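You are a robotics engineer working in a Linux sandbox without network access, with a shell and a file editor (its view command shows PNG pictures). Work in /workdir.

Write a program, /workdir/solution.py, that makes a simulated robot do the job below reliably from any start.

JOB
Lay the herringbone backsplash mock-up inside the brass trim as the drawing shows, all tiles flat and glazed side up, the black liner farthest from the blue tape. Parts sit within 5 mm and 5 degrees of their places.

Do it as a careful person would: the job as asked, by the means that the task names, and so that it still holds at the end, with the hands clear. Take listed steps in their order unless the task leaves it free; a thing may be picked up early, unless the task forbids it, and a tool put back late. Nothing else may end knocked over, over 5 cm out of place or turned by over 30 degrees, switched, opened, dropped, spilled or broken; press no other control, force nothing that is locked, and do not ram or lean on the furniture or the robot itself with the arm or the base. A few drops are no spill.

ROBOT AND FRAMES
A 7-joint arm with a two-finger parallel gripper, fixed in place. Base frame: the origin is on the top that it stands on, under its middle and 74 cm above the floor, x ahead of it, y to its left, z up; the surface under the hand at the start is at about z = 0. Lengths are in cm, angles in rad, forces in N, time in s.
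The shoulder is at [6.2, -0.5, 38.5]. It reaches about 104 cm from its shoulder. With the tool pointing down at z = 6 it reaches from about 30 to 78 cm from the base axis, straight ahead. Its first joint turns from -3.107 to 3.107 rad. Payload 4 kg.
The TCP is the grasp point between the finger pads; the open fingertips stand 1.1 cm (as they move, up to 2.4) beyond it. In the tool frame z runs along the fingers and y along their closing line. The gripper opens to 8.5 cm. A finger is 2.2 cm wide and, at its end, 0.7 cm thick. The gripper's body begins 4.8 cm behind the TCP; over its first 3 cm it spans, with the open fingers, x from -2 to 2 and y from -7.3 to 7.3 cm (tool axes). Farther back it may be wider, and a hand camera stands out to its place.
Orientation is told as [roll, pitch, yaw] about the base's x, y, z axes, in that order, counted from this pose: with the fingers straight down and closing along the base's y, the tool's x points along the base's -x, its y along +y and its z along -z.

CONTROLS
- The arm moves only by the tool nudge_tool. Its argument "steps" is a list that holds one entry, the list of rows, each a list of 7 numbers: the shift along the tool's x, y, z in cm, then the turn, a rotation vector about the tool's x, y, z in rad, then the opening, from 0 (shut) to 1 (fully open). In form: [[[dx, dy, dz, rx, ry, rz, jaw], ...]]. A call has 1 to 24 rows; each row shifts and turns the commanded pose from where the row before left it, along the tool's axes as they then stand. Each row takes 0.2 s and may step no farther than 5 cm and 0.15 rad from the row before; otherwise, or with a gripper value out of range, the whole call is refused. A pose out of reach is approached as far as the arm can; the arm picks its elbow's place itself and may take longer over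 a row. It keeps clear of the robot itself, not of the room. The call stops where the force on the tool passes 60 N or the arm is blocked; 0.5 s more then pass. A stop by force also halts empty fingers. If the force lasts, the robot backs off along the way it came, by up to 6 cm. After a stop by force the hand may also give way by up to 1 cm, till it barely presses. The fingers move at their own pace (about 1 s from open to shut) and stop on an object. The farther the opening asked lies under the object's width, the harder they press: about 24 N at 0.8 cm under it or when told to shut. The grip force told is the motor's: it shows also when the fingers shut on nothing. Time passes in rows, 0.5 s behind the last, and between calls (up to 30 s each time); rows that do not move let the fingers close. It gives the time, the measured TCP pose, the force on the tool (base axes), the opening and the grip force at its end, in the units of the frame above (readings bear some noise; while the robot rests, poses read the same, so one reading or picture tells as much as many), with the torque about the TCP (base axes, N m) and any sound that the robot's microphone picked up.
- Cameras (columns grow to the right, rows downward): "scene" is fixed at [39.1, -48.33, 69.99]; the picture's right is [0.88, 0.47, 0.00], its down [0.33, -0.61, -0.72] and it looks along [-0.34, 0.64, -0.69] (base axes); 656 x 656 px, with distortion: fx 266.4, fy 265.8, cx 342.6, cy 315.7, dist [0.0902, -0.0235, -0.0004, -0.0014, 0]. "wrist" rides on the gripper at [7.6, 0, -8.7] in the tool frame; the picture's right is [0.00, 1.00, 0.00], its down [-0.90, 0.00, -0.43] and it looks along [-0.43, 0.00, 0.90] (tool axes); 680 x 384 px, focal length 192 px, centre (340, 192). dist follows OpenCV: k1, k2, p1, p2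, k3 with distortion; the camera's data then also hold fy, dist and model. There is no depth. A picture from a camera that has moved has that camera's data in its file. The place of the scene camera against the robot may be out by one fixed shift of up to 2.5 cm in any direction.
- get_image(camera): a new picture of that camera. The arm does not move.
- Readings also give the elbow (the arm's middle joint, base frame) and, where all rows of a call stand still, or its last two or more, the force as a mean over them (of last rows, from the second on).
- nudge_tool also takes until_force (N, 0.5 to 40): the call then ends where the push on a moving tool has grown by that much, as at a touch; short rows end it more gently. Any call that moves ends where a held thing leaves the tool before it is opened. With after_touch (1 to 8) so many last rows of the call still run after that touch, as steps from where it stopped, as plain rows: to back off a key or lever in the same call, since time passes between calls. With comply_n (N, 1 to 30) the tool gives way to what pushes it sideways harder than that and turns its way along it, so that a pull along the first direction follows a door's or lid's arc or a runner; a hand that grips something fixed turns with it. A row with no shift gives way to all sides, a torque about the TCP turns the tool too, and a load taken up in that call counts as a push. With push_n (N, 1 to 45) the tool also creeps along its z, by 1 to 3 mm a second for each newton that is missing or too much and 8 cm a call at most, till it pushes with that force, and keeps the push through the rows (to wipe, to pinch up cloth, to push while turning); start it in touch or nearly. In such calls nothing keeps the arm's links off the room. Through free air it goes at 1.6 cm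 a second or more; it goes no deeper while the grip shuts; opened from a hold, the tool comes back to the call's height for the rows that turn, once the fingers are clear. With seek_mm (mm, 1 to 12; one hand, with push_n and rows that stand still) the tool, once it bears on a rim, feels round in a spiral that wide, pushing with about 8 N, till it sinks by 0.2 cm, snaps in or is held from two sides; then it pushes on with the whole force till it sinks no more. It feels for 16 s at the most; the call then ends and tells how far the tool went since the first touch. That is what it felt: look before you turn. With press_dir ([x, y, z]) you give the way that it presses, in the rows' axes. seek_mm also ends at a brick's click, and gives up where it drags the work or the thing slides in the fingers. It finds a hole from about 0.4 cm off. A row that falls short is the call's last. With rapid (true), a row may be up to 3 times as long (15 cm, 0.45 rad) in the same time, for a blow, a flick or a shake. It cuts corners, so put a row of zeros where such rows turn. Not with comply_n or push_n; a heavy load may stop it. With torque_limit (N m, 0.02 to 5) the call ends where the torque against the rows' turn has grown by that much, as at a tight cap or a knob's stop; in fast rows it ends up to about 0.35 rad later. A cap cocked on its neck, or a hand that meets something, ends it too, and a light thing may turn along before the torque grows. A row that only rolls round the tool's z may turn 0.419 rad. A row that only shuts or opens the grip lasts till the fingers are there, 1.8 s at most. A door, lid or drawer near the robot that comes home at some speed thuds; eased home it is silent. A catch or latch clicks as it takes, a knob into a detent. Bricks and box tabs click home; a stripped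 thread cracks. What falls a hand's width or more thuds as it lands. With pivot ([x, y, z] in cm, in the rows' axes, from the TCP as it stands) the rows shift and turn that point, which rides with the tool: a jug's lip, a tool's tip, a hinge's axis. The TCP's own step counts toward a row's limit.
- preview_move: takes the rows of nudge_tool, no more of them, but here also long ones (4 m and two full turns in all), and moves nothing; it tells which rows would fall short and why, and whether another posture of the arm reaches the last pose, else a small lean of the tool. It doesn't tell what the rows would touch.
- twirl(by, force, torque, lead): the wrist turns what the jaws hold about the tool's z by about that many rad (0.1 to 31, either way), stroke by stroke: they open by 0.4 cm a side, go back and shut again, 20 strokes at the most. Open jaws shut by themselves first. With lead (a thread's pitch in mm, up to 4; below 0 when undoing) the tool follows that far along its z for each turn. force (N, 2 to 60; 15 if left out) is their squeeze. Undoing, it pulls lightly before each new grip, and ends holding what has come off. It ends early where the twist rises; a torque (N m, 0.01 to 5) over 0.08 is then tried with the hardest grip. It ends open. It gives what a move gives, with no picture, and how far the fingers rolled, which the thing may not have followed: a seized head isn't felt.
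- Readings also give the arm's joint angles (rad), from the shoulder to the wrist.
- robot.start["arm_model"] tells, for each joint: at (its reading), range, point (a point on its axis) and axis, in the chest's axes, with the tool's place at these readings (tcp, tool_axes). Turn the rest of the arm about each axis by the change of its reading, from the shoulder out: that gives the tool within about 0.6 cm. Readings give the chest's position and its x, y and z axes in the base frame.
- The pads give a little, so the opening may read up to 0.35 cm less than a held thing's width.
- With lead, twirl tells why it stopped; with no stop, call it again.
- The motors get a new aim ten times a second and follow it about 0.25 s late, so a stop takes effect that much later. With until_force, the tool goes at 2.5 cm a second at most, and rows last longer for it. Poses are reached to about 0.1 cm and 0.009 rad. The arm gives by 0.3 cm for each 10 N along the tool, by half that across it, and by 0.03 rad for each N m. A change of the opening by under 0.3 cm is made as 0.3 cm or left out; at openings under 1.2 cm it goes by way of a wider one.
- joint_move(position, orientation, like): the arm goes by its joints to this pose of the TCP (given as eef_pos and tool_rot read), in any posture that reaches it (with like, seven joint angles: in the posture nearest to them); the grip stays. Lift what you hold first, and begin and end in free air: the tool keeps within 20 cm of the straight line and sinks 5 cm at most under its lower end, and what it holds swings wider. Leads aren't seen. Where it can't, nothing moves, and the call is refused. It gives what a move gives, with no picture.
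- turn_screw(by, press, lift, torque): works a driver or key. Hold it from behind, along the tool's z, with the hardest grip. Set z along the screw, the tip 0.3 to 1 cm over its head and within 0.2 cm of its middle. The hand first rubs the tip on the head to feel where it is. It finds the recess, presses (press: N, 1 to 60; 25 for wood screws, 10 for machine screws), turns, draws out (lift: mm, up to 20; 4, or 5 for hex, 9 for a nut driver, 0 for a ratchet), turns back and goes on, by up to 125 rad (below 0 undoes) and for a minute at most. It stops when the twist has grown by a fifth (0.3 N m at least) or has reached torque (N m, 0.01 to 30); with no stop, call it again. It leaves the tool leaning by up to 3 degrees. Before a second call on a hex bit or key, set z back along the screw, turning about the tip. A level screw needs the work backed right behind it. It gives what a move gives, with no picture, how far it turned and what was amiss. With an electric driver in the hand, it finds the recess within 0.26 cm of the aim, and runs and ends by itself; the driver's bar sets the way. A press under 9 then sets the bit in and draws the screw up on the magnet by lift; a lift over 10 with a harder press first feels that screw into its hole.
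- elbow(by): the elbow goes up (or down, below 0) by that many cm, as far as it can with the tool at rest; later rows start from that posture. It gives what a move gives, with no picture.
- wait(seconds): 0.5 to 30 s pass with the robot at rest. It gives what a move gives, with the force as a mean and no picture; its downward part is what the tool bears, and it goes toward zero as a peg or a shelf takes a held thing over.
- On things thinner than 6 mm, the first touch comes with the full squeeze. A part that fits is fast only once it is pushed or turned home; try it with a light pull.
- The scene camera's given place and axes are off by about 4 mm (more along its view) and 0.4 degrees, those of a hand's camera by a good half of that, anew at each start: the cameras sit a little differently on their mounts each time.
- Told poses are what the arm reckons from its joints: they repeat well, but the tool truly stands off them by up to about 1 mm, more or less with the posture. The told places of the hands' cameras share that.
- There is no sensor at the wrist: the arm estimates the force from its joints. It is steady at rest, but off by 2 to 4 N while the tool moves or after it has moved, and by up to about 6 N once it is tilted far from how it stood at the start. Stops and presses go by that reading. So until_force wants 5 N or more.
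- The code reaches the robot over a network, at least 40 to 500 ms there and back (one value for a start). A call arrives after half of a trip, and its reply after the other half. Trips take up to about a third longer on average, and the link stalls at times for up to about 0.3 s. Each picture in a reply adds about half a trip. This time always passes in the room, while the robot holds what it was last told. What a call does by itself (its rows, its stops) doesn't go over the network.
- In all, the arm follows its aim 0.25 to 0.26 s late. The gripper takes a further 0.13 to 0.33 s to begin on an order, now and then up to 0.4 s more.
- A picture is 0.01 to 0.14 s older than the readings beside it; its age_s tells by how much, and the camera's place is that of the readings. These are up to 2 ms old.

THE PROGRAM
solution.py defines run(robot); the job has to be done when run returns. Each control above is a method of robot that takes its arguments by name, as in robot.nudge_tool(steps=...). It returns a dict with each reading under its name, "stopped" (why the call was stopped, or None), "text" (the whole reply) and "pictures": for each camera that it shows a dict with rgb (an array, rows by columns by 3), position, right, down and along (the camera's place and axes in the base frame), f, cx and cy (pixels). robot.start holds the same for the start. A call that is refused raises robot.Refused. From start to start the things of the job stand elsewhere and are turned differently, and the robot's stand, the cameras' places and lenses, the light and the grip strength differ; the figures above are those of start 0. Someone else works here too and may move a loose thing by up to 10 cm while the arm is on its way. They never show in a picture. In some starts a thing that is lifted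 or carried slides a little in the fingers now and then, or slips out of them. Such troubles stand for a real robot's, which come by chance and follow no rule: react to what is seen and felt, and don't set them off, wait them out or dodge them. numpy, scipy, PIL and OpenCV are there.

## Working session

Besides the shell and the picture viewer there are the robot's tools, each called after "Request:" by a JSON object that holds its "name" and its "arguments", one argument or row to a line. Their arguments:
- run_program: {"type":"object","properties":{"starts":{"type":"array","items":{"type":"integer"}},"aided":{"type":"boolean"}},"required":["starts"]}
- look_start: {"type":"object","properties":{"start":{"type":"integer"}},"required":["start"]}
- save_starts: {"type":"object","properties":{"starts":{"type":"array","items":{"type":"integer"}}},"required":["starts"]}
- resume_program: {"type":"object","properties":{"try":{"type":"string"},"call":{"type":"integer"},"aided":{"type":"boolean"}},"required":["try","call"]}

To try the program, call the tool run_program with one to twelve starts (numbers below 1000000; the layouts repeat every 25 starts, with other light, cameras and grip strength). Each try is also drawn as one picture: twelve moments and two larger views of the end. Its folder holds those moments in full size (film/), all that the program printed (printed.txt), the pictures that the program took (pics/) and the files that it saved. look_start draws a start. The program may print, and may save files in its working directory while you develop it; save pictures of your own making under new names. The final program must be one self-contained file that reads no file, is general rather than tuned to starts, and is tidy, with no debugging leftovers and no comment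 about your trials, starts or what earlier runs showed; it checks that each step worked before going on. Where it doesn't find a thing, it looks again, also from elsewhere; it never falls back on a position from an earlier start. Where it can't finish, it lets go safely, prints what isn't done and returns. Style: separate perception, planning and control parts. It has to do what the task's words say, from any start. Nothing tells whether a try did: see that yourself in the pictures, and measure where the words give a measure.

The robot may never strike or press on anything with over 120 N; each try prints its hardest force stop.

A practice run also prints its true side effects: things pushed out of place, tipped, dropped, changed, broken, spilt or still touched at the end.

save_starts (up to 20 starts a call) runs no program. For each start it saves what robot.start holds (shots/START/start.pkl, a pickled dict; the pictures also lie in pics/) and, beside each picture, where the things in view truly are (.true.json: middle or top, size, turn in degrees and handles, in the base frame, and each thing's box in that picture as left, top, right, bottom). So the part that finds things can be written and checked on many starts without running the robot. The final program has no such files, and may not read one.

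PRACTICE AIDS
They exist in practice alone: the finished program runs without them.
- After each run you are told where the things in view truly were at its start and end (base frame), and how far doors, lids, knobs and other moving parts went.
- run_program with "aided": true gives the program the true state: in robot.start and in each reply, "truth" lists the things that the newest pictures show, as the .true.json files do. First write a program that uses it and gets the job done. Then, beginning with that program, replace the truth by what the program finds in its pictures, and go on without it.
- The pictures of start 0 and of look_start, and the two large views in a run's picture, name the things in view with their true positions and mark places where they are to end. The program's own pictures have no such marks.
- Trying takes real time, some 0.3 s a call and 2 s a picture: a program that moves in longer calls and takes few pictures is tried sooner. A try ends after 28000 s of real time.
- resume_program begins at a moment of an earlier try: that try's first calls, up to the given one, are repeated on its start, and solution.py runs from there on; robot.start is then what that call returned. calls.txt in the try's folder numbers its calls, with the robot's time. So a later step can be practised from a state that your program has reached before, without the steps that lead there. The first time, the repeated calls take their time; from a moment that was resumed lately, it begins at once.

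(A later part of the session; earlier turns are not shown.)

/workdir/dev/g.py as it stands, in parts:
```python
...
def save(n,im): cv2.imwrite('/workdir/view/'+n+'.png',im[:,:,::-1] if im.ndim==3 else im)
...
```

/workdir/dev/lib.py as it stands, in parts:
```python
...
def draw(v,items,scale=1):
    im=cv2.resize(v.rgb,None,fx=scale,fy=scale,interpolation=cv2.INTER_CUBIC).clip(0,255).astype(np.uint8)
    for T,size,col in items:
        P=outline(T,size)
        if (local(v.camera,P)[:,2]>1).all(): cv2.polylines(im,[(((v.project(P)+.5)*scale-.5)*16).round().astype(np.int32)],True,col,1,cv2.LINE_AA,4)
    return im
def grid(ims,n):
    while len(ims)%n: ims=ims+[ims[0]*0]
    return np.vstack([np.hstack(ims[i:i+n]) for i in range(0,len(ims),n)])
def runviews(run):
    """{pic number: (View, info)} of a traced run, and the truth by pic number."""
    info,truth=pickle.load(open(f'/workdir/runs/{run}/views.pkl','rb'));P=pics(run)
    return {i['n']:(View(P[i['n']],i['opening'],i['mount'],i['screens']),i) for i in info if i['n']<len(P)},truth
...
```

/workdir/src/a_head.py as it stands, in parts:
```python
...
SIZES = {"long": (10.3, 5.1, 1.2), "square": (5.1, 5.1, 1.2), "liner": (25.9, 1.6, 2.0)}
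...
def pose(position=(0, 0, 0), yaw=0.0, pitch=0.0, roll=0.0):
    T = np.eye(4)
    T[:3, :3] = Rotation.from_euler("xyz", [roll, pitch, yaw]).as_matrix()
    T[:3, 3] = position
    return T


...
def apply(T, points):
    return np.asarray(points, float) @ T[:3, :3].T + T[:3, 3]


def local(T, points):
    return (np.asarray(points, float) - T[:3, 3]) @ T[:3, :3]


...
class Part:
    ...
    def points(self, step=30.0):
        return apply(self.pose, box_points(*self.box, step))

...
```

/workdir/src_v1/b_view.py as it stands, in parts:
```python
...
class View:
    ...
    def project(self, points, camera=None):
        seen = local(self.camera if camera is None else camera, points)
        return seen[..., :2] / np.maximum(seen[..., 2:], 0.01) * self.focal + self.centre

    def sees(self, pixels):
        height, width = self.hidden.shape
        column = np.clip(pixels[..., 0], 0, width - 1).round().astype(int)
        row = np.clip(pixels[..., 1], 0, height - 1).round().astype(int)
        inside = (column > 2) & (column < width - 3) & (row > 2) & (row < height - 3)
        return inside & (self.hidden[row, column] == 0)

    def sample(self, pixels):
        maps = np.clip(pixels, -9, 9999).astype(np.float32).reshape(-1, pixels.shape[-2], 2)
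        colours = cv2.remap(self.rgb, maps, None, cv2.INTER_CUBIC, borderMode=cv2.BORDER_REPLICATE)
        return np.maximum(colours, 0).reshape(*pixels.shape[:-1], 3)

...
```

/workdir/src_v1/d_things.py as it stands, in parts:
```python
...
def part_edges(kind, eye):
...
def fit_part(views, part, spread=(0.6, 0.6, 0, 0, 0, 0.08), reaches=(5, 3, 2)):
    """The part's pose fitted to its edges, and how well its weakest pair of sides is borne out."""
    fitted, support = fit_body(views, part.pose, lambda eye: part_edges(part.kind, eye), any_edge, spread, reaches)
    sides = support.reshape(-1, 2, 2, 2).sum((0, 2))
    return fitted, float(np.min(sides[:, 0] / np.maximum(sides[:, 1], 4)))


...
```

Request:
{"name": "run_program", "arguments": {
  "starts": [104,100,117]
}}

```text
start 104: the program ran to its end; ended at 242 s after 151 calls; force stops 0; side effects: none; picture: runs/012_start104/film.png
truly, at the start (base frame, cm): long tile middle [37.4, 4.1, 0.6], turned -46.0 degrees; long tile middle [28.5, 18.7, 0.6], turned -167.0 degrees; long tile middle [46.5, -5.1, 0.6], turned -51.0 degrees; long tile middle [61.6, -12.0, 0.6], turned -22.0 degrees; long tile middle [-23.3, -41.8, 0.6], turned 24.0 degrees; long tile middle [-2.7, -34.0, 0.6], turned -63.0 degrees; long tile middle [13.3, -47.2, 0.6], turned 100.0 degrees; long tile middle [2.0, -50.2, 0.6], turned 132.0 degrees; square tile middle [53.0, 5.4, 0.6], turned 40.0 degrees; square tile middle [46.4, 24.4, 0.6], turned 155.0 degrees; square tile middle [-10.0, -45.2, 0.6], turned 165.0 degrees; square tile middle [4.8, -65.3, 0.6], turned -176.0 degrees; pencil liner middle [36.4, -10.5, 1.0], turned -42.0 degrees; tile drawing middle [47.4, -38.4, 13.3], turned -139.0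 degrees
truly, at the end (base frame, cm): long tile middle [24.4, -21.9, 2.6], turned -125.0 degrees; long tile middle [28.5, 18.7, 0.6], turned -167.0 degrees; long tile middle [21.9, -11.1, 1.9], turned 45.0 degrees; long tile middle [61.6, -12.0, 0.6], turned -22.0 degrees; long tile middle [-23.3, -41.8, 0.6], turned 24.0 degrees; long tile middle [-2.7, -34.0, 0.6], turned -63.0 degrees; long tile middle [29.3, -14.6, 1.9], turned 135.0 degrees; long tile middle [2.0, -50.2, 0.6], turned 132.0 degrees; square tile middle [53.0, 5.4, 0.6], turned 40.0 degrees; square tile middle [46.4, 24.4, 0.6], turned 155.0 degrees; square tile middle [20.0, -20.0, 1.9], turned -138.0 degrees; square tile middle [4.8, -65.3, 0.6], turned -176.0 degrees; pencil liner middle [36.4, -10.5, 1.0], turned -42.0 degrees; tile drawing middle [47.4, -38.4, 13.3], turned -139.0 degrees
Not done: something is in the way on the board

start 100: the program ran to its end; ended at 537 s after 420 calls; force stops 0; side effects: none; picture: runs/012_start100/film.png
truly, at the start (base frame, cm): long tile middle [13.5, 39.8, 0.6], turned 23.0 degrees; long tile middle [26.3, 53.5, 0.6], turned -2.0 degrees; long tile middle [35.5, 46.0, 0.6], turned 3.0 degrees; long tile middle [52.5, 47.5, 0.6], turned -92.0 degrees; long tile middle [17.4, -0.2, 0.6], turned 5.0 degrees; long tile middle [25.7, -11.9, 0.6], turned -24.0 degrees; long tile middle [45.1, 0.2, 0.6], turned -155.0 degrees; long tile middle [44.9, -11.0, 0.6], turned -20.0 degrees; square tile middle [36.0, 65.9, 0.6], turned 114.0 degrees; square tile middle [16.6, 65.3, 0.6], turned 22.0 degrees; square tile middle [11.2, -21.7, 0.6], turned 67.0 degrees; square tile middle [23.6, -28.3, 0.6], turned 157.0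 degrees; pencil liner middle [34.1, 39.0, 1.0], turned -7.0 degrees
truly, at the end (base frame, cm): long tile middle [28.5, 22.6, 1.9], turned 90.0 degrees; long tile middle [33.6, 17.4, 1.9], turned 90.0 degrees; long tile middle [23.4, 27.6, 1.9], turned 90.0 degrees; long tile middle [38.9, 12.3, 1.9], turned -90.0 degrees; long tile middle [36.3, 25.2, 1.9], turned 0.0 degrees; long tile middle [34.8, 30.2, 2.8], turned 32.0 degrees; long tile middle [31.1, 9.6, 1.9], turned -180.0 degrees; long tile middle [25.9, 14.7, 1.9], turned 0.0 degrees; square tile middle [36.0, 65.9, 0.6], turned 114.0 degrees; square tile middle [23.3, 9.6, 1.9], turned 0.0 degrees; square tile middle [38.8, 20.0, 1.9], turned -180.0 degrees; square tile middle [23.3, 19.9, 1.9], turned -90.0 degrees; pencil liner middle [34.1, 39.0, 1.0], turned -7.0 degrees; tile drawing middle [66.6, 14.1, 13.3], turned -92.0 degrees
Not done: a part slipped out of the fingers

start 117: the program ran to its end; ended at 167 s after 99 calls; force stops 0; side effects: none; picture: runs/012_start117/film.png
truly, at the start (base frame, cm): long tile middle [62.3, 7.1, 0.6], turned -155.0 degrees; long tile middle [39.3, 5.1, 0.6], turned -76.0 degrees; long tile middle [40.0, -10.2, 0.6], turned -34.0 degrees; long tile middle [51.2, -5.2, 0.6], turned -123.0 degrees; long tile middle [-30.7, -44.7, 0.6], turned -102.0 degrees; long tile middle [-12.4, -32.9, 0.6], turned 10.0 degrees; long tile middle [3.4, -40.3, 0.6], turned -55.0 degrees; long tile middle [-5.6, -47.5, 0.6], turned -4.0 degrees; square tile middle [51.5, 20.1, 0.6], turned 87.0 degrees; square tile middle [33.6, 16.6, 0.6], turned -137.0 degrees; square tile middle [-23.5, -57.0, 0.6], turned -49.0 degrees; square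 tile middle [0.4, -63.5, 0.6], turned -47.0 degrees; pencil liner middle [28.4, -9.5, 1.0], turned -53.0 degrees; tile drawing middle [34.4, -44.3, 13.3], turned -137.0 degrees
truly, at the end (base frame, cm): long tile middle [62.3, 7.1, 0.6], turned -155.0 degrees; long tile middle [39.3, 5.1, 0.6], turned -76.0 degrees; long tile middle [15.0, -11.1, 1.9], turned -135.0 degrees; long tile middle [51.2, -5.2, 0.6], turned -123.0 degrees; long tile middle [-30.7, -44.7, 0.6], turned -102.0 degrees; long tile middle [-12.4, -32.9, 0.6], turned 10.0 degrees; long tile middle [3.4, -40.3, 0.6], turned -55.0 degrees; long tile middle [-5.6, -47.5, 0.6], turned -4.0 degrees; square tile middle [51.5, 20.1, 0.6], turned 87.0 degrees; square tile middle [33.6, 16.6, 0.6], turned -137.0 degrees; square tile middle [-23.5, -57.0, 0.6], turned -49.0 degrees; square tile middle [0.9, -56.9, 0.6], turned -46.0 degrees; pencil liner middle [28.4, -9.5, 1.0], turned -53.0 degrees; tile drawing middle [34.4, -44.3, 13.3], turned -137.0 degrees; filler tub middle [4.9, -82.7, 3.7], turned -135.0 degrees
Not done: a part slipped out of the fingers
```

```bash
cd /workdir && for s in 104 100 117; do echo == $s; cut -c1-210 runs/012_start$s/log.txt | grep -v ' pic ' | tail -27 | head -24; done
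```

```text
== 104
=seen 4
=approach green-long<37.47 4.25 1.20|0.0 0.0 134.4> grip<37.47 4.25 2.87|0.0 0.0 -45.6> o6.5 True
  #136 nudge t223 3 [37.46, 4.22, 4.8] F [0.0, 6.0, 1.0] o 6.51 j 0.0 -0.1 0.0 -0.8  
>confirm green-long<37.47 4.25 1.20|0.0 0.0 134.4>
   fit <-0.01 -0.00 0.00|0.0 0.0 -0.1> 0.86
  #138 nudge t225 1 [37.51, 4.25, 2.84] F [0.0, 7.0, 2.0] o 6.51 j 0.0 -0.1 -0.0 -0.9  
>confirm green-long<37.48 4.24 1.20|0.0 0.0 134.3>
   fit <0.03 -0.01 0.00|0.0 0.0 -0.2> 0.81
  #140 nudge t227 1 [37.5, 4.24, 2.88] F [0.0, 7.0, 2.0] o 5.12 j 0.0 -0.1 -0.0 -0.9  
>confirm green-long<37.47 4.27 1.20|0.0 0.0 134.1>
   fit <-0.01 -0.10 0.00|0.0 0.0 -0.0> 1.00
=held <0.02 -0.04 1.68|0.1 -0.0 0.2>
>lay slot green-long<-2.65 -3.48 1.20|0.0 0.0 0.0>
  #142 nudge t228 2 [37.49, 4.23, 7.7] F [0.0, 5.0, -2.0] o 5.12 j 0.0 -0.1 0.1 -0.8  
  #143 joint t232  [23.4, -20.38, 7.7] F [0.0, 5.0, 0.0] o 5.12 j -0.0 -0.2 -0.0 -1.3  
  #144 nudge t233 2 [23.4, -20.38, 6.11] F [1.0, 4.0, -1.0] o 5.12 j -0.0 -0.2 -0.1 -1.3  
>check_load
   fit <-0.03 0.00 -0.09|-0.0 0.6 0.0> 0.81
   fit <-0.00 0.00 -0.01|0.0 0.0 0.0> 0.88
=register <0.00 -0.02 0.00|0.0 0.0 0.0>
=held <0.02 -0.05 1.69|0.1 -0.0 0.2> on board <-2.17 -1.05 3.15|0.1 -0.1 0.2>
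  #146 nudge t235 5 [23.39, -20.35, 5.39] F [1.0, 3.0, -0.0] o 5.12 j -0.0 -0.2 -0.1 -1.3 STOP stopped in row 5: the force on the tool changed by as much as was asked; the commanded pose now lies on the row's l
!lay Setback('something is in the way on the board')
!fill Unfinished('something is in the way on the board')
== 100
!pick Setback('a part has moved')
>pick white-long<32.08 -14.92 1.20|0.0 0.0 149.9>
>approach white-long<32.08 -14.92 1.20|0.0 0.0 149.9>
  #404 nudge t522 3 [32.1, -14.92, 9.57] F [0.0, 2.0, -1.0] o 6.55 j -0.0 0.0 0.1 -0.0  
  #405 joint t523  [32.04, -14.91, 9.88] F [-1.0, 2.0, -1.0] o 6.55 j -0.0 0.0 0.1 -0.0  
>refresh
=seen 1
=approach white-long<32.23 -14.86 1.20|0.0 0.0 150.0> grip<32.23 -14.86 2.87|0.0 0.0 -30.0> o6.5 True
  #407 nudge t524 3 [32.23, -14.94, 4.81] F [-0.0, 1.0, 2.0] o 6.55 j 0.0 0.0 -0.0 -0.0  
>confirm white-long<32.23 -14.86 1.20|0.0 0.0 150.0>
   fit <0.01 0.01 0.00|0.0 0.0 0.1> 0.94
  #409 nudge t526 1 [32.2, -14.94, 2.87] F [-1.0, 1.0, 1.0] o 6.55 j 0.0 0.0 -0.1 -0.0  
>confirm white-long<32.22 -14.86 1.20|0.0 0.0 150.1>
   fit <0.02 0.02 0.00|0.0 0.0 0.1> 1.00
  #411 nudge t528 1 [32.19, -14.96, 2.88] F [-1.0, 2.0, -1.0] o 5.13 j 0.0 0.0 -0.1 -0.0  
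>confirm white-long<32.19 -14.87 1.20|0.0 0.0 150.2>
   fit <0.02 0.01 0.00|0.0 0.0 0.1> 1.00
=held <-0.01 0.01 1.71|0.0 -0.0 0.1>
>lay slot white-long<-10.23 -0.90 1.20|0.0 0.0 90.0>
  #413 nudge t529 2 [32.17, -14.96, 8.02] F [-1.0, 2.0, -2.0] o 5.13 j -0.0 0.0 0.1 -0.0  
  #414 joint t532  [40.46, 6.33, 8.0] F [-1.0, 1.0, -2.0] o 5.13 j 0.0 -0.0 0.2 -0.4  
  #415 joint t534  [33.8, 27.87, 8.05] F [1.0, 1.0, 1.0] o 3.68 j 0.0 -0.0 0.3 -0.8 STOP the held thing left the tool; the commanded pose is now the measured one 
!lay Setback('a part slipped out of the fingers')
!fill Unfinished('a part slipped out of the fingers')
== 117
!confirm Setback('a part has moved')
!pick Setback('a part has moved')
>pick white-square<0.56 -63.36 1.20|0.0 0.0 43.5>
>approach white-square<0.56 -63.36 1.20|0.0 0.0 43.5>
  #84 nudge t154 2 [0.59, -63.33, 9.55] F [-1.0, 2.0, 0.0] o 6.51 j 0.0 -0.0 1.0 -0.7  
  #85 joint t155  [0.58, -63.34, 9.93] F [-1.0, 1.0, 0.0] o 6.51 j 0.0 -0.0 1.0 -0.7  
>refresh
=seen 2
=approach white-square<0.49 -63.38 1.20|0.0 0.0 133.6> grip<0.49 -63.38 2.87|0.0 0.0 -136.4> o6.5 True
  #87 nudge t157 3 [0.48, -63.45, 4.88] F [-2.0, 1.0, 1.0] o 6.51 j 0.0 -0.0 0.9 -0.7  
>confirm white-square<0.49 -63.38 1.20|0.0 0.0 133.6>
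   fit <-0.01 0.15 0.00|0.0 0.0 -0.1> 0.50
  #89 nudge t158 1 [0.42, -63.49, 2.87] F [-0.0, 0.0, 2.0] o 6.51 j 0.0 -0.1 0.9 -0.7  
>confirm white-square<0.39 -63.48 1.20|0.0 0.0 133.6>
   fit <-0.01 -0.18 0.00|0.0 0.0 -0.0> 0.88
  #91 nudge t160 1 [0.37, -63.47, 2.89] F [-0.0, 1.0, 3.0] o 5.11 j 0.0 -0.1 0.9 -0.7  
>confirm white-square<0.53 -63.36 1.20|0.0 0.0 133.5>
   fit <0.03 -0.00 0.00|0.0 0.0 0.2> 0.75
=held <-0.14 0.02 1.70|-0.0 -0.2 -0.1>
>lay slot white-square<-0.08 -8.62 1.20|0.0 0.0 0.0>
  #93 nudge t162 2 [0.41, -63.44, 7.9] F [-1.0, 0.0, -0.0] o 5.11 j 0.0 -0.0 1.0 -0.7  
  #94 joint t164  [1.13, -54.9, 7.57] F [-0.0, -1.0, 1.0] o 3.64 j 0.0 -0.0 0.7 -0.7 STOP the held thing left the tool; the commanded pose is now the measured one 
!lay Setback('a part slipped out of the fingers')
!fill Unfinished('a part slipped out of the fingers')
```

```bash
cd /workdir && cat > dev/sum.sh <<'EOF'
#!/bin/bash
# brief story of a run
grep -E '^>(fill|shove|set_aside|locate|recover|find_|take_stock|inspect|settle_)|^!(fill|pick|lay|settle|shove|set_aside)|=measured|STOP|SOUND|cpu|Error' /workdir/runs/$1/log.txt | sed -E 's/the force on the tool changed.*/force/; s/; the commanded.*//' | cut -c1-${2:-130}
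EOF
chmod +x dev/sum.sh; dev/sum.sh 012_start104; dev/sum.sh 012_start100; dev/sum.sh 012_start117
```

```text
>take_stock
  #27 nudge t64 14 [22.66, -22.63, 3.67] F [-1.0, 5.0, 0.0] o 0.00 j 0.0 0.0 -0.1 -0.0 STOP stopped in row 11: force
>fill slot green-long<-7.80 -8.62 1.20|0.0 0.0 0.0>
=measured <-7.71 -3.07 1.21|1.5 -0.3 -179.6> 0.86
>shove shove<29.06 -18.09 3.38|0.0 2.9 -45.0><24.67 -13.71 3.38|0.0 2.9 -45.0> o6.0
=measured <-7.62 -8.71 1.18|-1.2 -0.4 179.8> 0.94
>fill slot white-square<-0.08 -8.62 1.20|0.0 0.0 0.0>
=measured <-0.10 -3.06 1.19|0.1 0.0 90.2> 1.00
>shove shove<23.68 -23.48 3.83|0.0 2.9 -45.0><19.31 -19.12 3.83|0.0 2.9 -45.0> o2.9
  #97 nudge t173 13 [22.64, -22.76, 3.95] F [0.0, 2.0, 1.0] o 2.88 j 0.0 -0.1 -0.1 0.2 STOP stopped in row 7: force
=measured <-0.07 -8.68 1.24|-0.1 -1.9 87.8> 0.41
>fill slot white-long<-10.38 -0.90 1.20|0.0 0.0 90.0>
=measured <-10.49 -0.97 1.20|-0.6 0.3 90.3> 0.94
>fill slot green-long<-2.65 -3.48 1.20|0.0 0.0 0.0>
  #146 nudge t235 5 [23.39, -20.35, 5.39] F [1.0, 3.0, -0.0] o 5.12 j -0.0 -0.2 -0.1 -1.3 STOP stopped in row 5: force
!lay Setback('something is in the way on the board')
!fill Unfinished('something is in the way on the board')
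cpu 9.50
>take_stock
  #26 nudge t67 14 [32.01, 20.13, 3.66] F [-0.0, 1.0, 1.0] o 0.00 j -0.0 0.0 0.0 0.0 STOP stopped in row 12: force
>fill slot green-square<10.38 -8.62 1.20|0.0 0.0 0.0>
=measured <10.34 -3.05 1.21|-1.2 -0.0 -179.7> 1.00
>shove shove<33.36 9.79 3.93|0.0 2.9 0.0><27.14 9.79 3.93|0.0 2.9 0.0> o2.9
=measured <10.38 -8.74 1.13|-1.5 0.3 -179.8> 1.00
>fill slot white-long<10.38 -0.90 1.20|0.0 0.0 90.0>
!pick Setback('a part has moved')
=measured <10.28 -0.75 1.21|-0.5 0.5 89.5> 1.00
>fill slot white-long<5.23 -6.05 1.20|0.0 0.0 90.0>
=measured <5.21 -6.05 1.28|-0.1 -0.1 90.2> 0.94
>fill slot white-square<0.08 -8.62 1.20|0.0 0.0 0.0>
=measured <-0.03 -8.59 1.44|3.2 0.7 -179.1> 0.72
>fill slot green-long<-7.65 -8.62 1.20|0.0 0.0 0.0>
=measured <-7.67 -8.58 1.40|0.0 0.7 -179.8> 0.81
>fill slot green-long<-2.50 -3.48 1.20|0.0 0.0 0.0>
=measured <-2.61 -3.29 1.37|0.4 1.6 180.0> 0.82
>fill slot green-long<2.65 1.67 1.20|0.0 0.0 0.0>
=measured <2.55 1.69 1.23|1.3 1.7 179.8> 0.72
>fill slot green-long<7.80 6.83 1.20|0.0 0.0 0.0>
=measured <7.68 6.85 1.12|1.0 0.9 180.0> 0.72
>fill slot white-square<0.08 6.83 1.20|0.0 0.0 0.0>
>set_aside
  #277 nudge t391 1 [13.53, -29.83, 2.63] F [0.0, 1.0, 1.0] o 5.15 j 0.0 0.0 -0.1 -0.0 STOP stopped in row 1: force
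=measured <-0.04 6.78 1.20|-1.1 -0.5 90.0> 1.00
>fill slot white-long<-5.08 4.25 1.20|0.0 0.0 90.0>
>set_aside
=measured <-5.27 4.32 1.24|-1.4 0.2 89.6> 1.00
>fill slot white-long<-10.23 -0.90 1.20|0.0 0.0 90.0>
!pick Setback('a part has moved')
!pick Setback('a part has moved')
>set_aside
!pick Setback('a part has moved')
!pick Setback('a part has moved')
!pick Setback('a part has moved')
  #415 joint t534  [33.8, 27.87, 8.05] F [1.0, 1.0, 1.0] o 3.68 j 0.0 -0.0 0.3 -0.8 STOP the held thing left the tool
!lay Setback('a part slipped out of the fingers')
!fill Unfinished('a part slipped out of the fingers')
cpu 20.53
>take_stock
  #27 nudge t62 14 [16.62, -24.87, 3.69] F [-1.0, -0.0, 1.0] o 0.00 j 0.0 0.2 -0.2 -0.2 STOP stopped in row 10: force
>fill slot green-long<-7.80 -8.62 1.20|0.0 0.0 0.0>
=measured <-7.83 1.95 1.19|1.1 -0.1 0.5> 0.96
>shove shove<25.85 -21.75 3.57|0.0 11.5 -45.0><17.90 -13.80 3.57|0.0 11.5 -45.0> o6.0
=measured <-7.96 -8.53 1.43|2.3 0.1 0.3> 0.58
>fill slot white-square<-0.08 -8.62 1.20|0.0 0.0 0.0>
!pick Setback('a part has moved')
!pick Setback('a part has moved')
!pick Setback('a part has moved')
  #94 joint t164  [1.13, -54.9, 7.57] F [-0.0, -1.0, 1.0] o 3.64 j 0.0 -0.0 0.7 -0.7 STOP the held thing left the tool
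!lay Setback('a part slipped out of the fingers')
!fill Unfinished('a part slipped out of the fingers')
cpu 9.32
```

View /workdir/runs/012_start100/film.png

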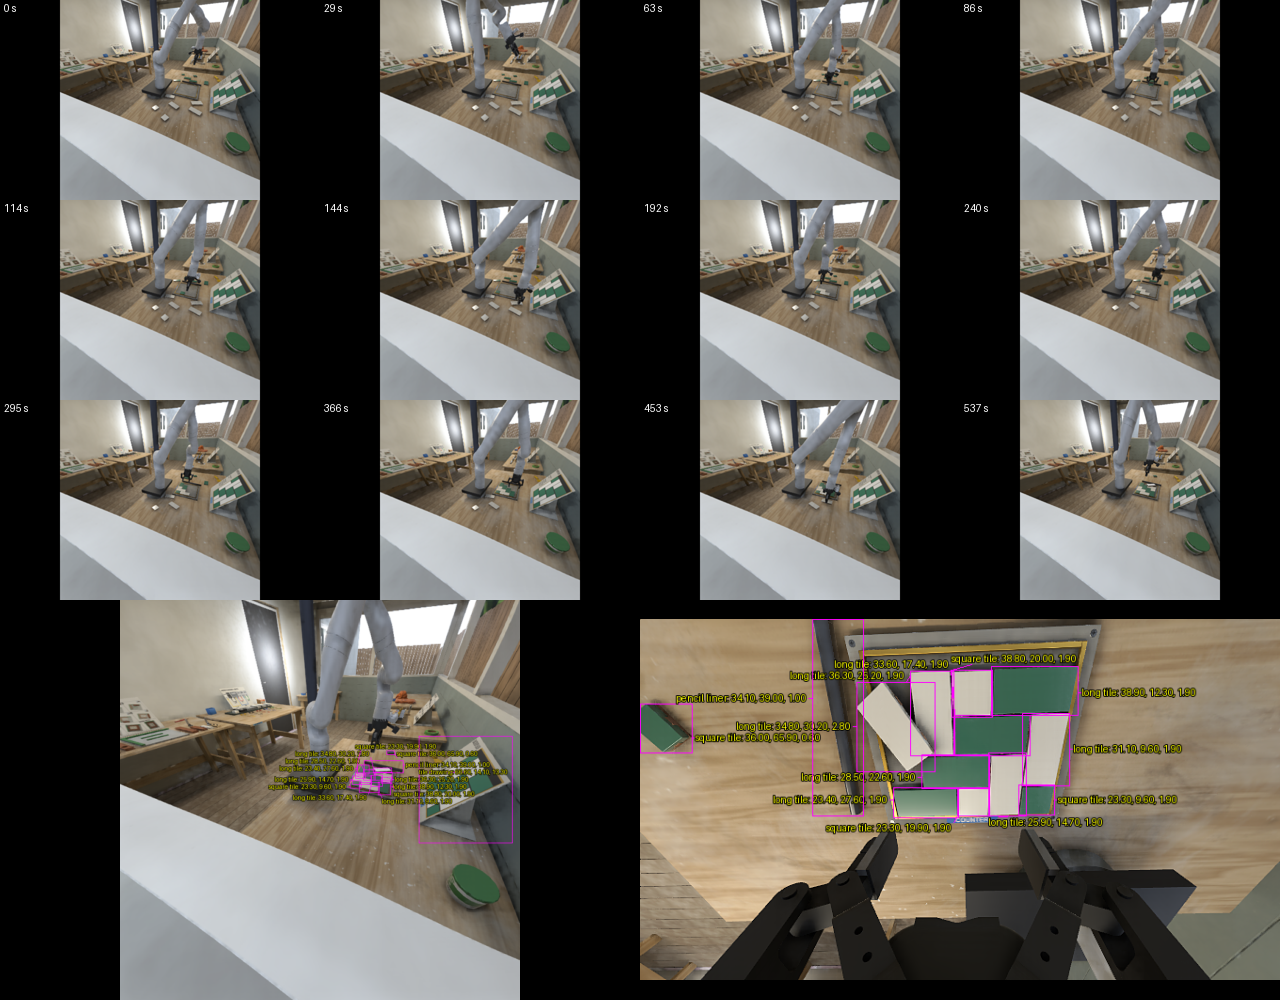

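```bash
cd /workdir && for s in 104 100 117; do grep -A1 '>check_load' runs/012_start$s/log.txt >/dev/null; awk '/>check_load/{f=1;next} f&&/fit/{printf "%s %s %s %s %s %s %s | ", $2,$3,$4,$5,$6,$7,""; f=0}' runs/012_start$s/log.txt; echo; echo; done; for s in 100 117; do grep -B3 '!confirm' runs/012_start$s/log.txt | grep -E 'pic|fit' | paste - - ; done
```

```text
<-0.02 0.00 -0.03|-0.0 1.0 0.1> 1.00  | <-0.01 -0.00 -0.01|-0.0 0.8 0.1> 0.88  | <-0.02 0.00 -0.01|0.0 -0.2 0.0> 0.75  | <0.01 -0.00 0.01|0.0 -0.4 0.0> 0.75  | <-0.00 -0.00 0.04|-0.0 0.1 0.0> 0.95  | <0.03 0.01 0.09|0.0 -0.3 0.0> 1.00  | <-0.03 0.00 -0.09|-0.0 0.6 0.0> 0.81  | 

<0.19 -0.00 0.02|0.0 4.7 -0.0> 0.50  | <0.00 0.00 -0.02|-0.0 1.3 -0.0> 0.50  | <0.21 -0.00 0.09|-0.0 0.8 -0.0> 0.88  | <0.20 -0.01 0.13|-0.0 0.9 -0.0> 0.88  | <0.19 0.00 0.09|0.0 0.9 -0.0> 0.88  | <0.02 -0.00 0.07|-0.0 -0.5 -0.1> 1.00  | <0.29 0.00 0.09|-0.0 4.7 0.0> 0.75  | <0.03 0.00 0.08|0.0 0.4 0.0> 0.88  | <0.18 0.01 0.02|0.0 1.1 0.1> 0.81  | <0.01 0.01 0.04|0.0 -0.5 0.1> 0.94  | <0.02 0.01 0.01|-0.0 -0.0 0.1> 0.94  | <0.03 0.01 0.06|0.0 -0.4 0.0> 0.95  | <0.09 0.01 -0.04|0.0 0.0 0.1> 0.94  | <0.07 0.01 0.01|0.0 0.2 0.0> 0.75  | <0.17 0.01 0.07|0.0 1.0 0.1> 0.88  | <0.17 0.01 0.10|0.0 0.8 0.1> 0.88  | <0.07 -0.00 0.01|-0.0 5.9 -0.0> 0.75  | <0.00 0.00 0.03|-0.0 -0.4 0.0> 0.50  | <0.02 0.00 0.05|0.0 -0.4 0.0> 0.50  | <0.04 0.01 0.01|-0.0 0.1 -0.1> 1.00  | <0.18 -0.00 0.07|-0.0 0.8 0.0> 0.88  | <0.19 -0.01 0.10|-0.0 0.6 -0.0> 0.88  | <0.21 -0.00 0.05|-0.0 1.1 0.0> 0.88  | 

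<-0.04 -0.00 -0.07|-0.0 1.3 0.0> 0.95  | <-0.01 0.01 -0.04|0.0 0.2 0.1> 1.00  | 

  #75 pic 23	   fit <-0.05 -0.02 0.00|0.0 0.0 -0.1> 0.44
  #357 pic 107	   fit <-0.17 0.01 0.00|0.0 0.0 0.1> 0.44
  #363 pic 109	   fit <-0.11 -0.00 0.00|0.0 0.0 0.1> 0.12
  #387 pic 117	   fit <-0.09 -0.01 0.00|0.0 0.0 0.1> 0.44
  #394 pic 120	   fit <-0.13 -0.03 0.00|0.0 0.0 0.2> 0.44
  #403 pic 124	   fit <-0.11 -0.05 0.00|0.0 0.0 -0.2> 0.44
  #73 pic 22	   fit <-0.02 0.13 0.00|0.0 0.0 -0.0> 0.12
  #78 pic 24	   fit <-0.15 0.01 0.00|0.0 0.0 -0.1> 0.12
  #83 pic 26	   fit <-0.18 -0.00 0.00|0.0 0.0 0.2> 0.12
```

```bash
cd /workdir/dev && cat > t11.py <<'EOF'
from lib import *
ims=[]
def crop(v,p,scale=4,size=(400,520)):
    im=draw(v,[],scale)
    for e in part_edges(p.kind,local(p.pose,v.camera[:3,3])):
        for q in v.project(apply(p.pose,e.points))[::2]: cv2.circle(im,tuple((((q+.5)*scale-.5)).round().astype(int)),1,(255,0,0),-1)
    c=(v.project(p.pose[:3,3])*scale).astype(int);im=cv2.copyMakeBorder(im,400,400,400,400,0);c+=400
    return im[c[1]-size[1]//2:c[1]+size[1]//2,c[0]-size[0]//2:c[0]+size[0]//2]
def nearest(v,i):
    return min((Part(*x) for x in i['parts']),key=lambda p:np.linalg.norm(p.pose[:2,3]-v.tool[:2,3]))
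if __name__=='__main__':
  for run,ns in (('012_start100',(23,109,120)),('012_start117',(22,24,26))):
    V,_=runviews(run)
    for n in ns:
        v,i=V[n];ims.append(crop(v,nearest(v,i),4,(420,620) if '100' in run else (420,400)))
  save('a',np.vstack([np.hstack(ims[:3]),np.hstack(ims[3:])]))
EOF
python3 t11.py
```

```text
(no output)
```

View /workdir/view/a.png

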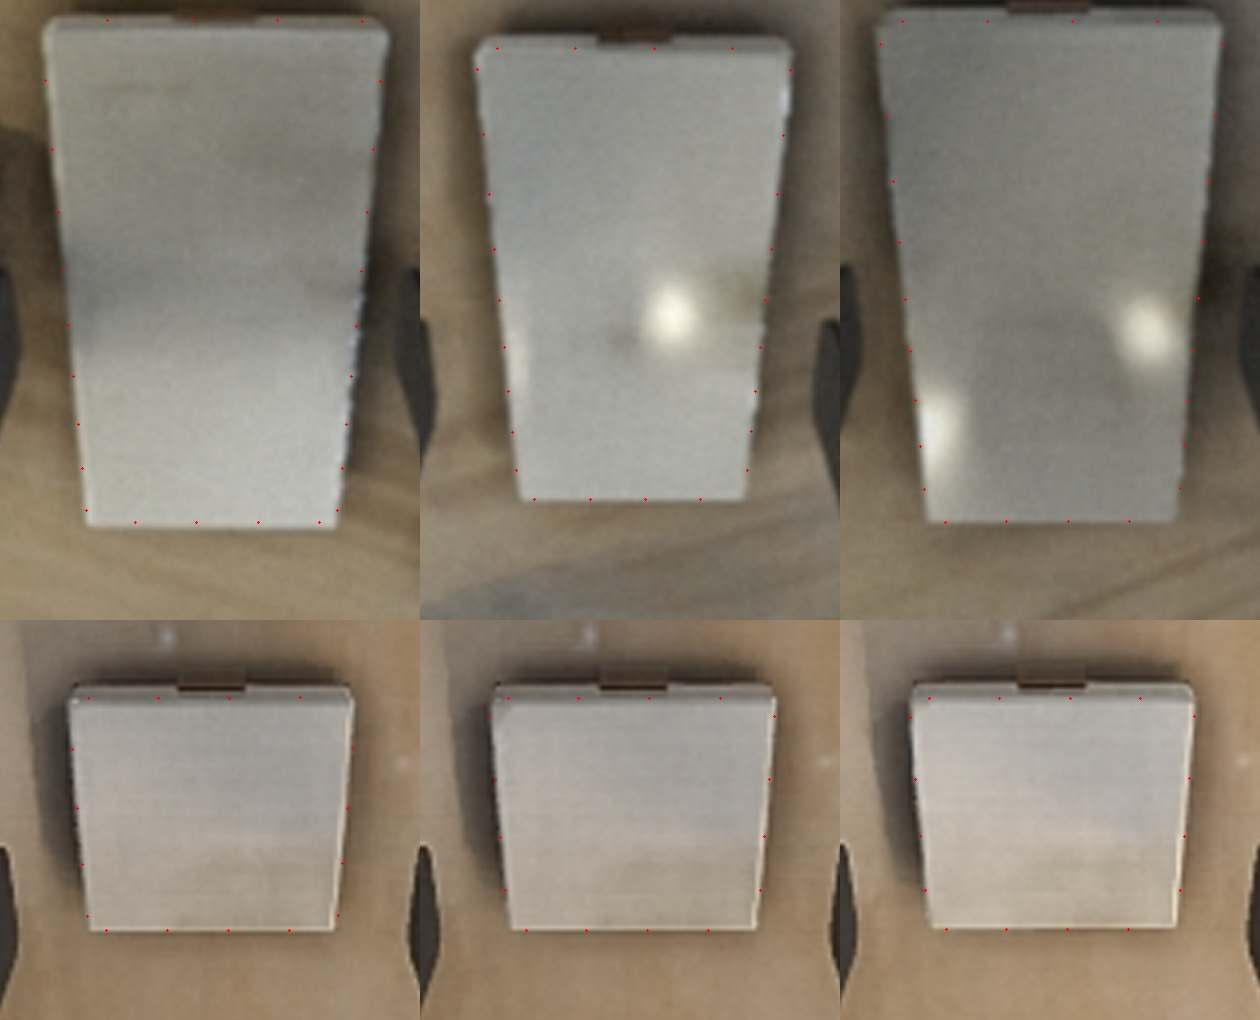

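```bash
cd /workdir/dev && cat > t12.py <<'EOF'
from lib import *
# rectified side faces of loose parts seen obliquely + joints on the board
out=[]
for run in ('012_start100','012_start104','012_start117'):
    V,_=runviews(run);best={}
    for n,(v,i) in V.items():
        if not i['parts'] or i['load']: continue
        for x in i['parts']:
            p=Part(*x)
            if p.pose[2,3]>2.1: continue
            eye=local(p.pose,v.camera[:3,3]);L,W,H=SIZES[p.kind]
            if abs(eye[0])<6 and abs(eye[1])>6 and v.sees(v.project(p.points())).all() and local(v.camera,p.points())[:,2].min()>3:
                sg=np.sign(eye[1]);a=v.project(apply(p.pose,[(0,sg*W/2,0),(0,sg*W/2,-1)]));sc=np.linalg.norm(a[0]-a[1])
                k=(p.colour,p.kind=='liner')
                if sc>best.get(k,(0,))[0]: best[k]=(sc,v,p,sg)
    for k,(sc,v,p,sg) in best.items():
        p.pose,_=fit_part([v],p);L,W,H=SIZES[p.kind]
        x,z=np.meshgrid(np.linspace(-6.5,6.5,400),np.linspace(1,-3,160));im=v.sample(v.project(apply(p.pose,np.stack([x,x*0+sg*W/2,z],-1)))).clip(0,255).astype(np.uint8)
        for zz in (0,-.6,-1.2,-2): im[int((1-zz)*40),:12]=(255,0,0)
        out.append(im);print(run,k,round(sc,1))
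V,_=runviews('012_start100');n=max(V)
a=grid(out,3);b=draw(V[n-1][0],[],3)[:760,420:1620]
save('a',np.vstack([a,b]))
EOF
python3 t12.py
```

```text
012_start100 ('green', False) 15.8
012_start100 ('white', False) 10.6
012_start104 ('black', True) 4.3
012_start104 ('white', False) 9.5
012_start104 ('green', False) 6.4
012_start117 ('green', False) 11.7
012_start117 ('white', False) 12.9
```

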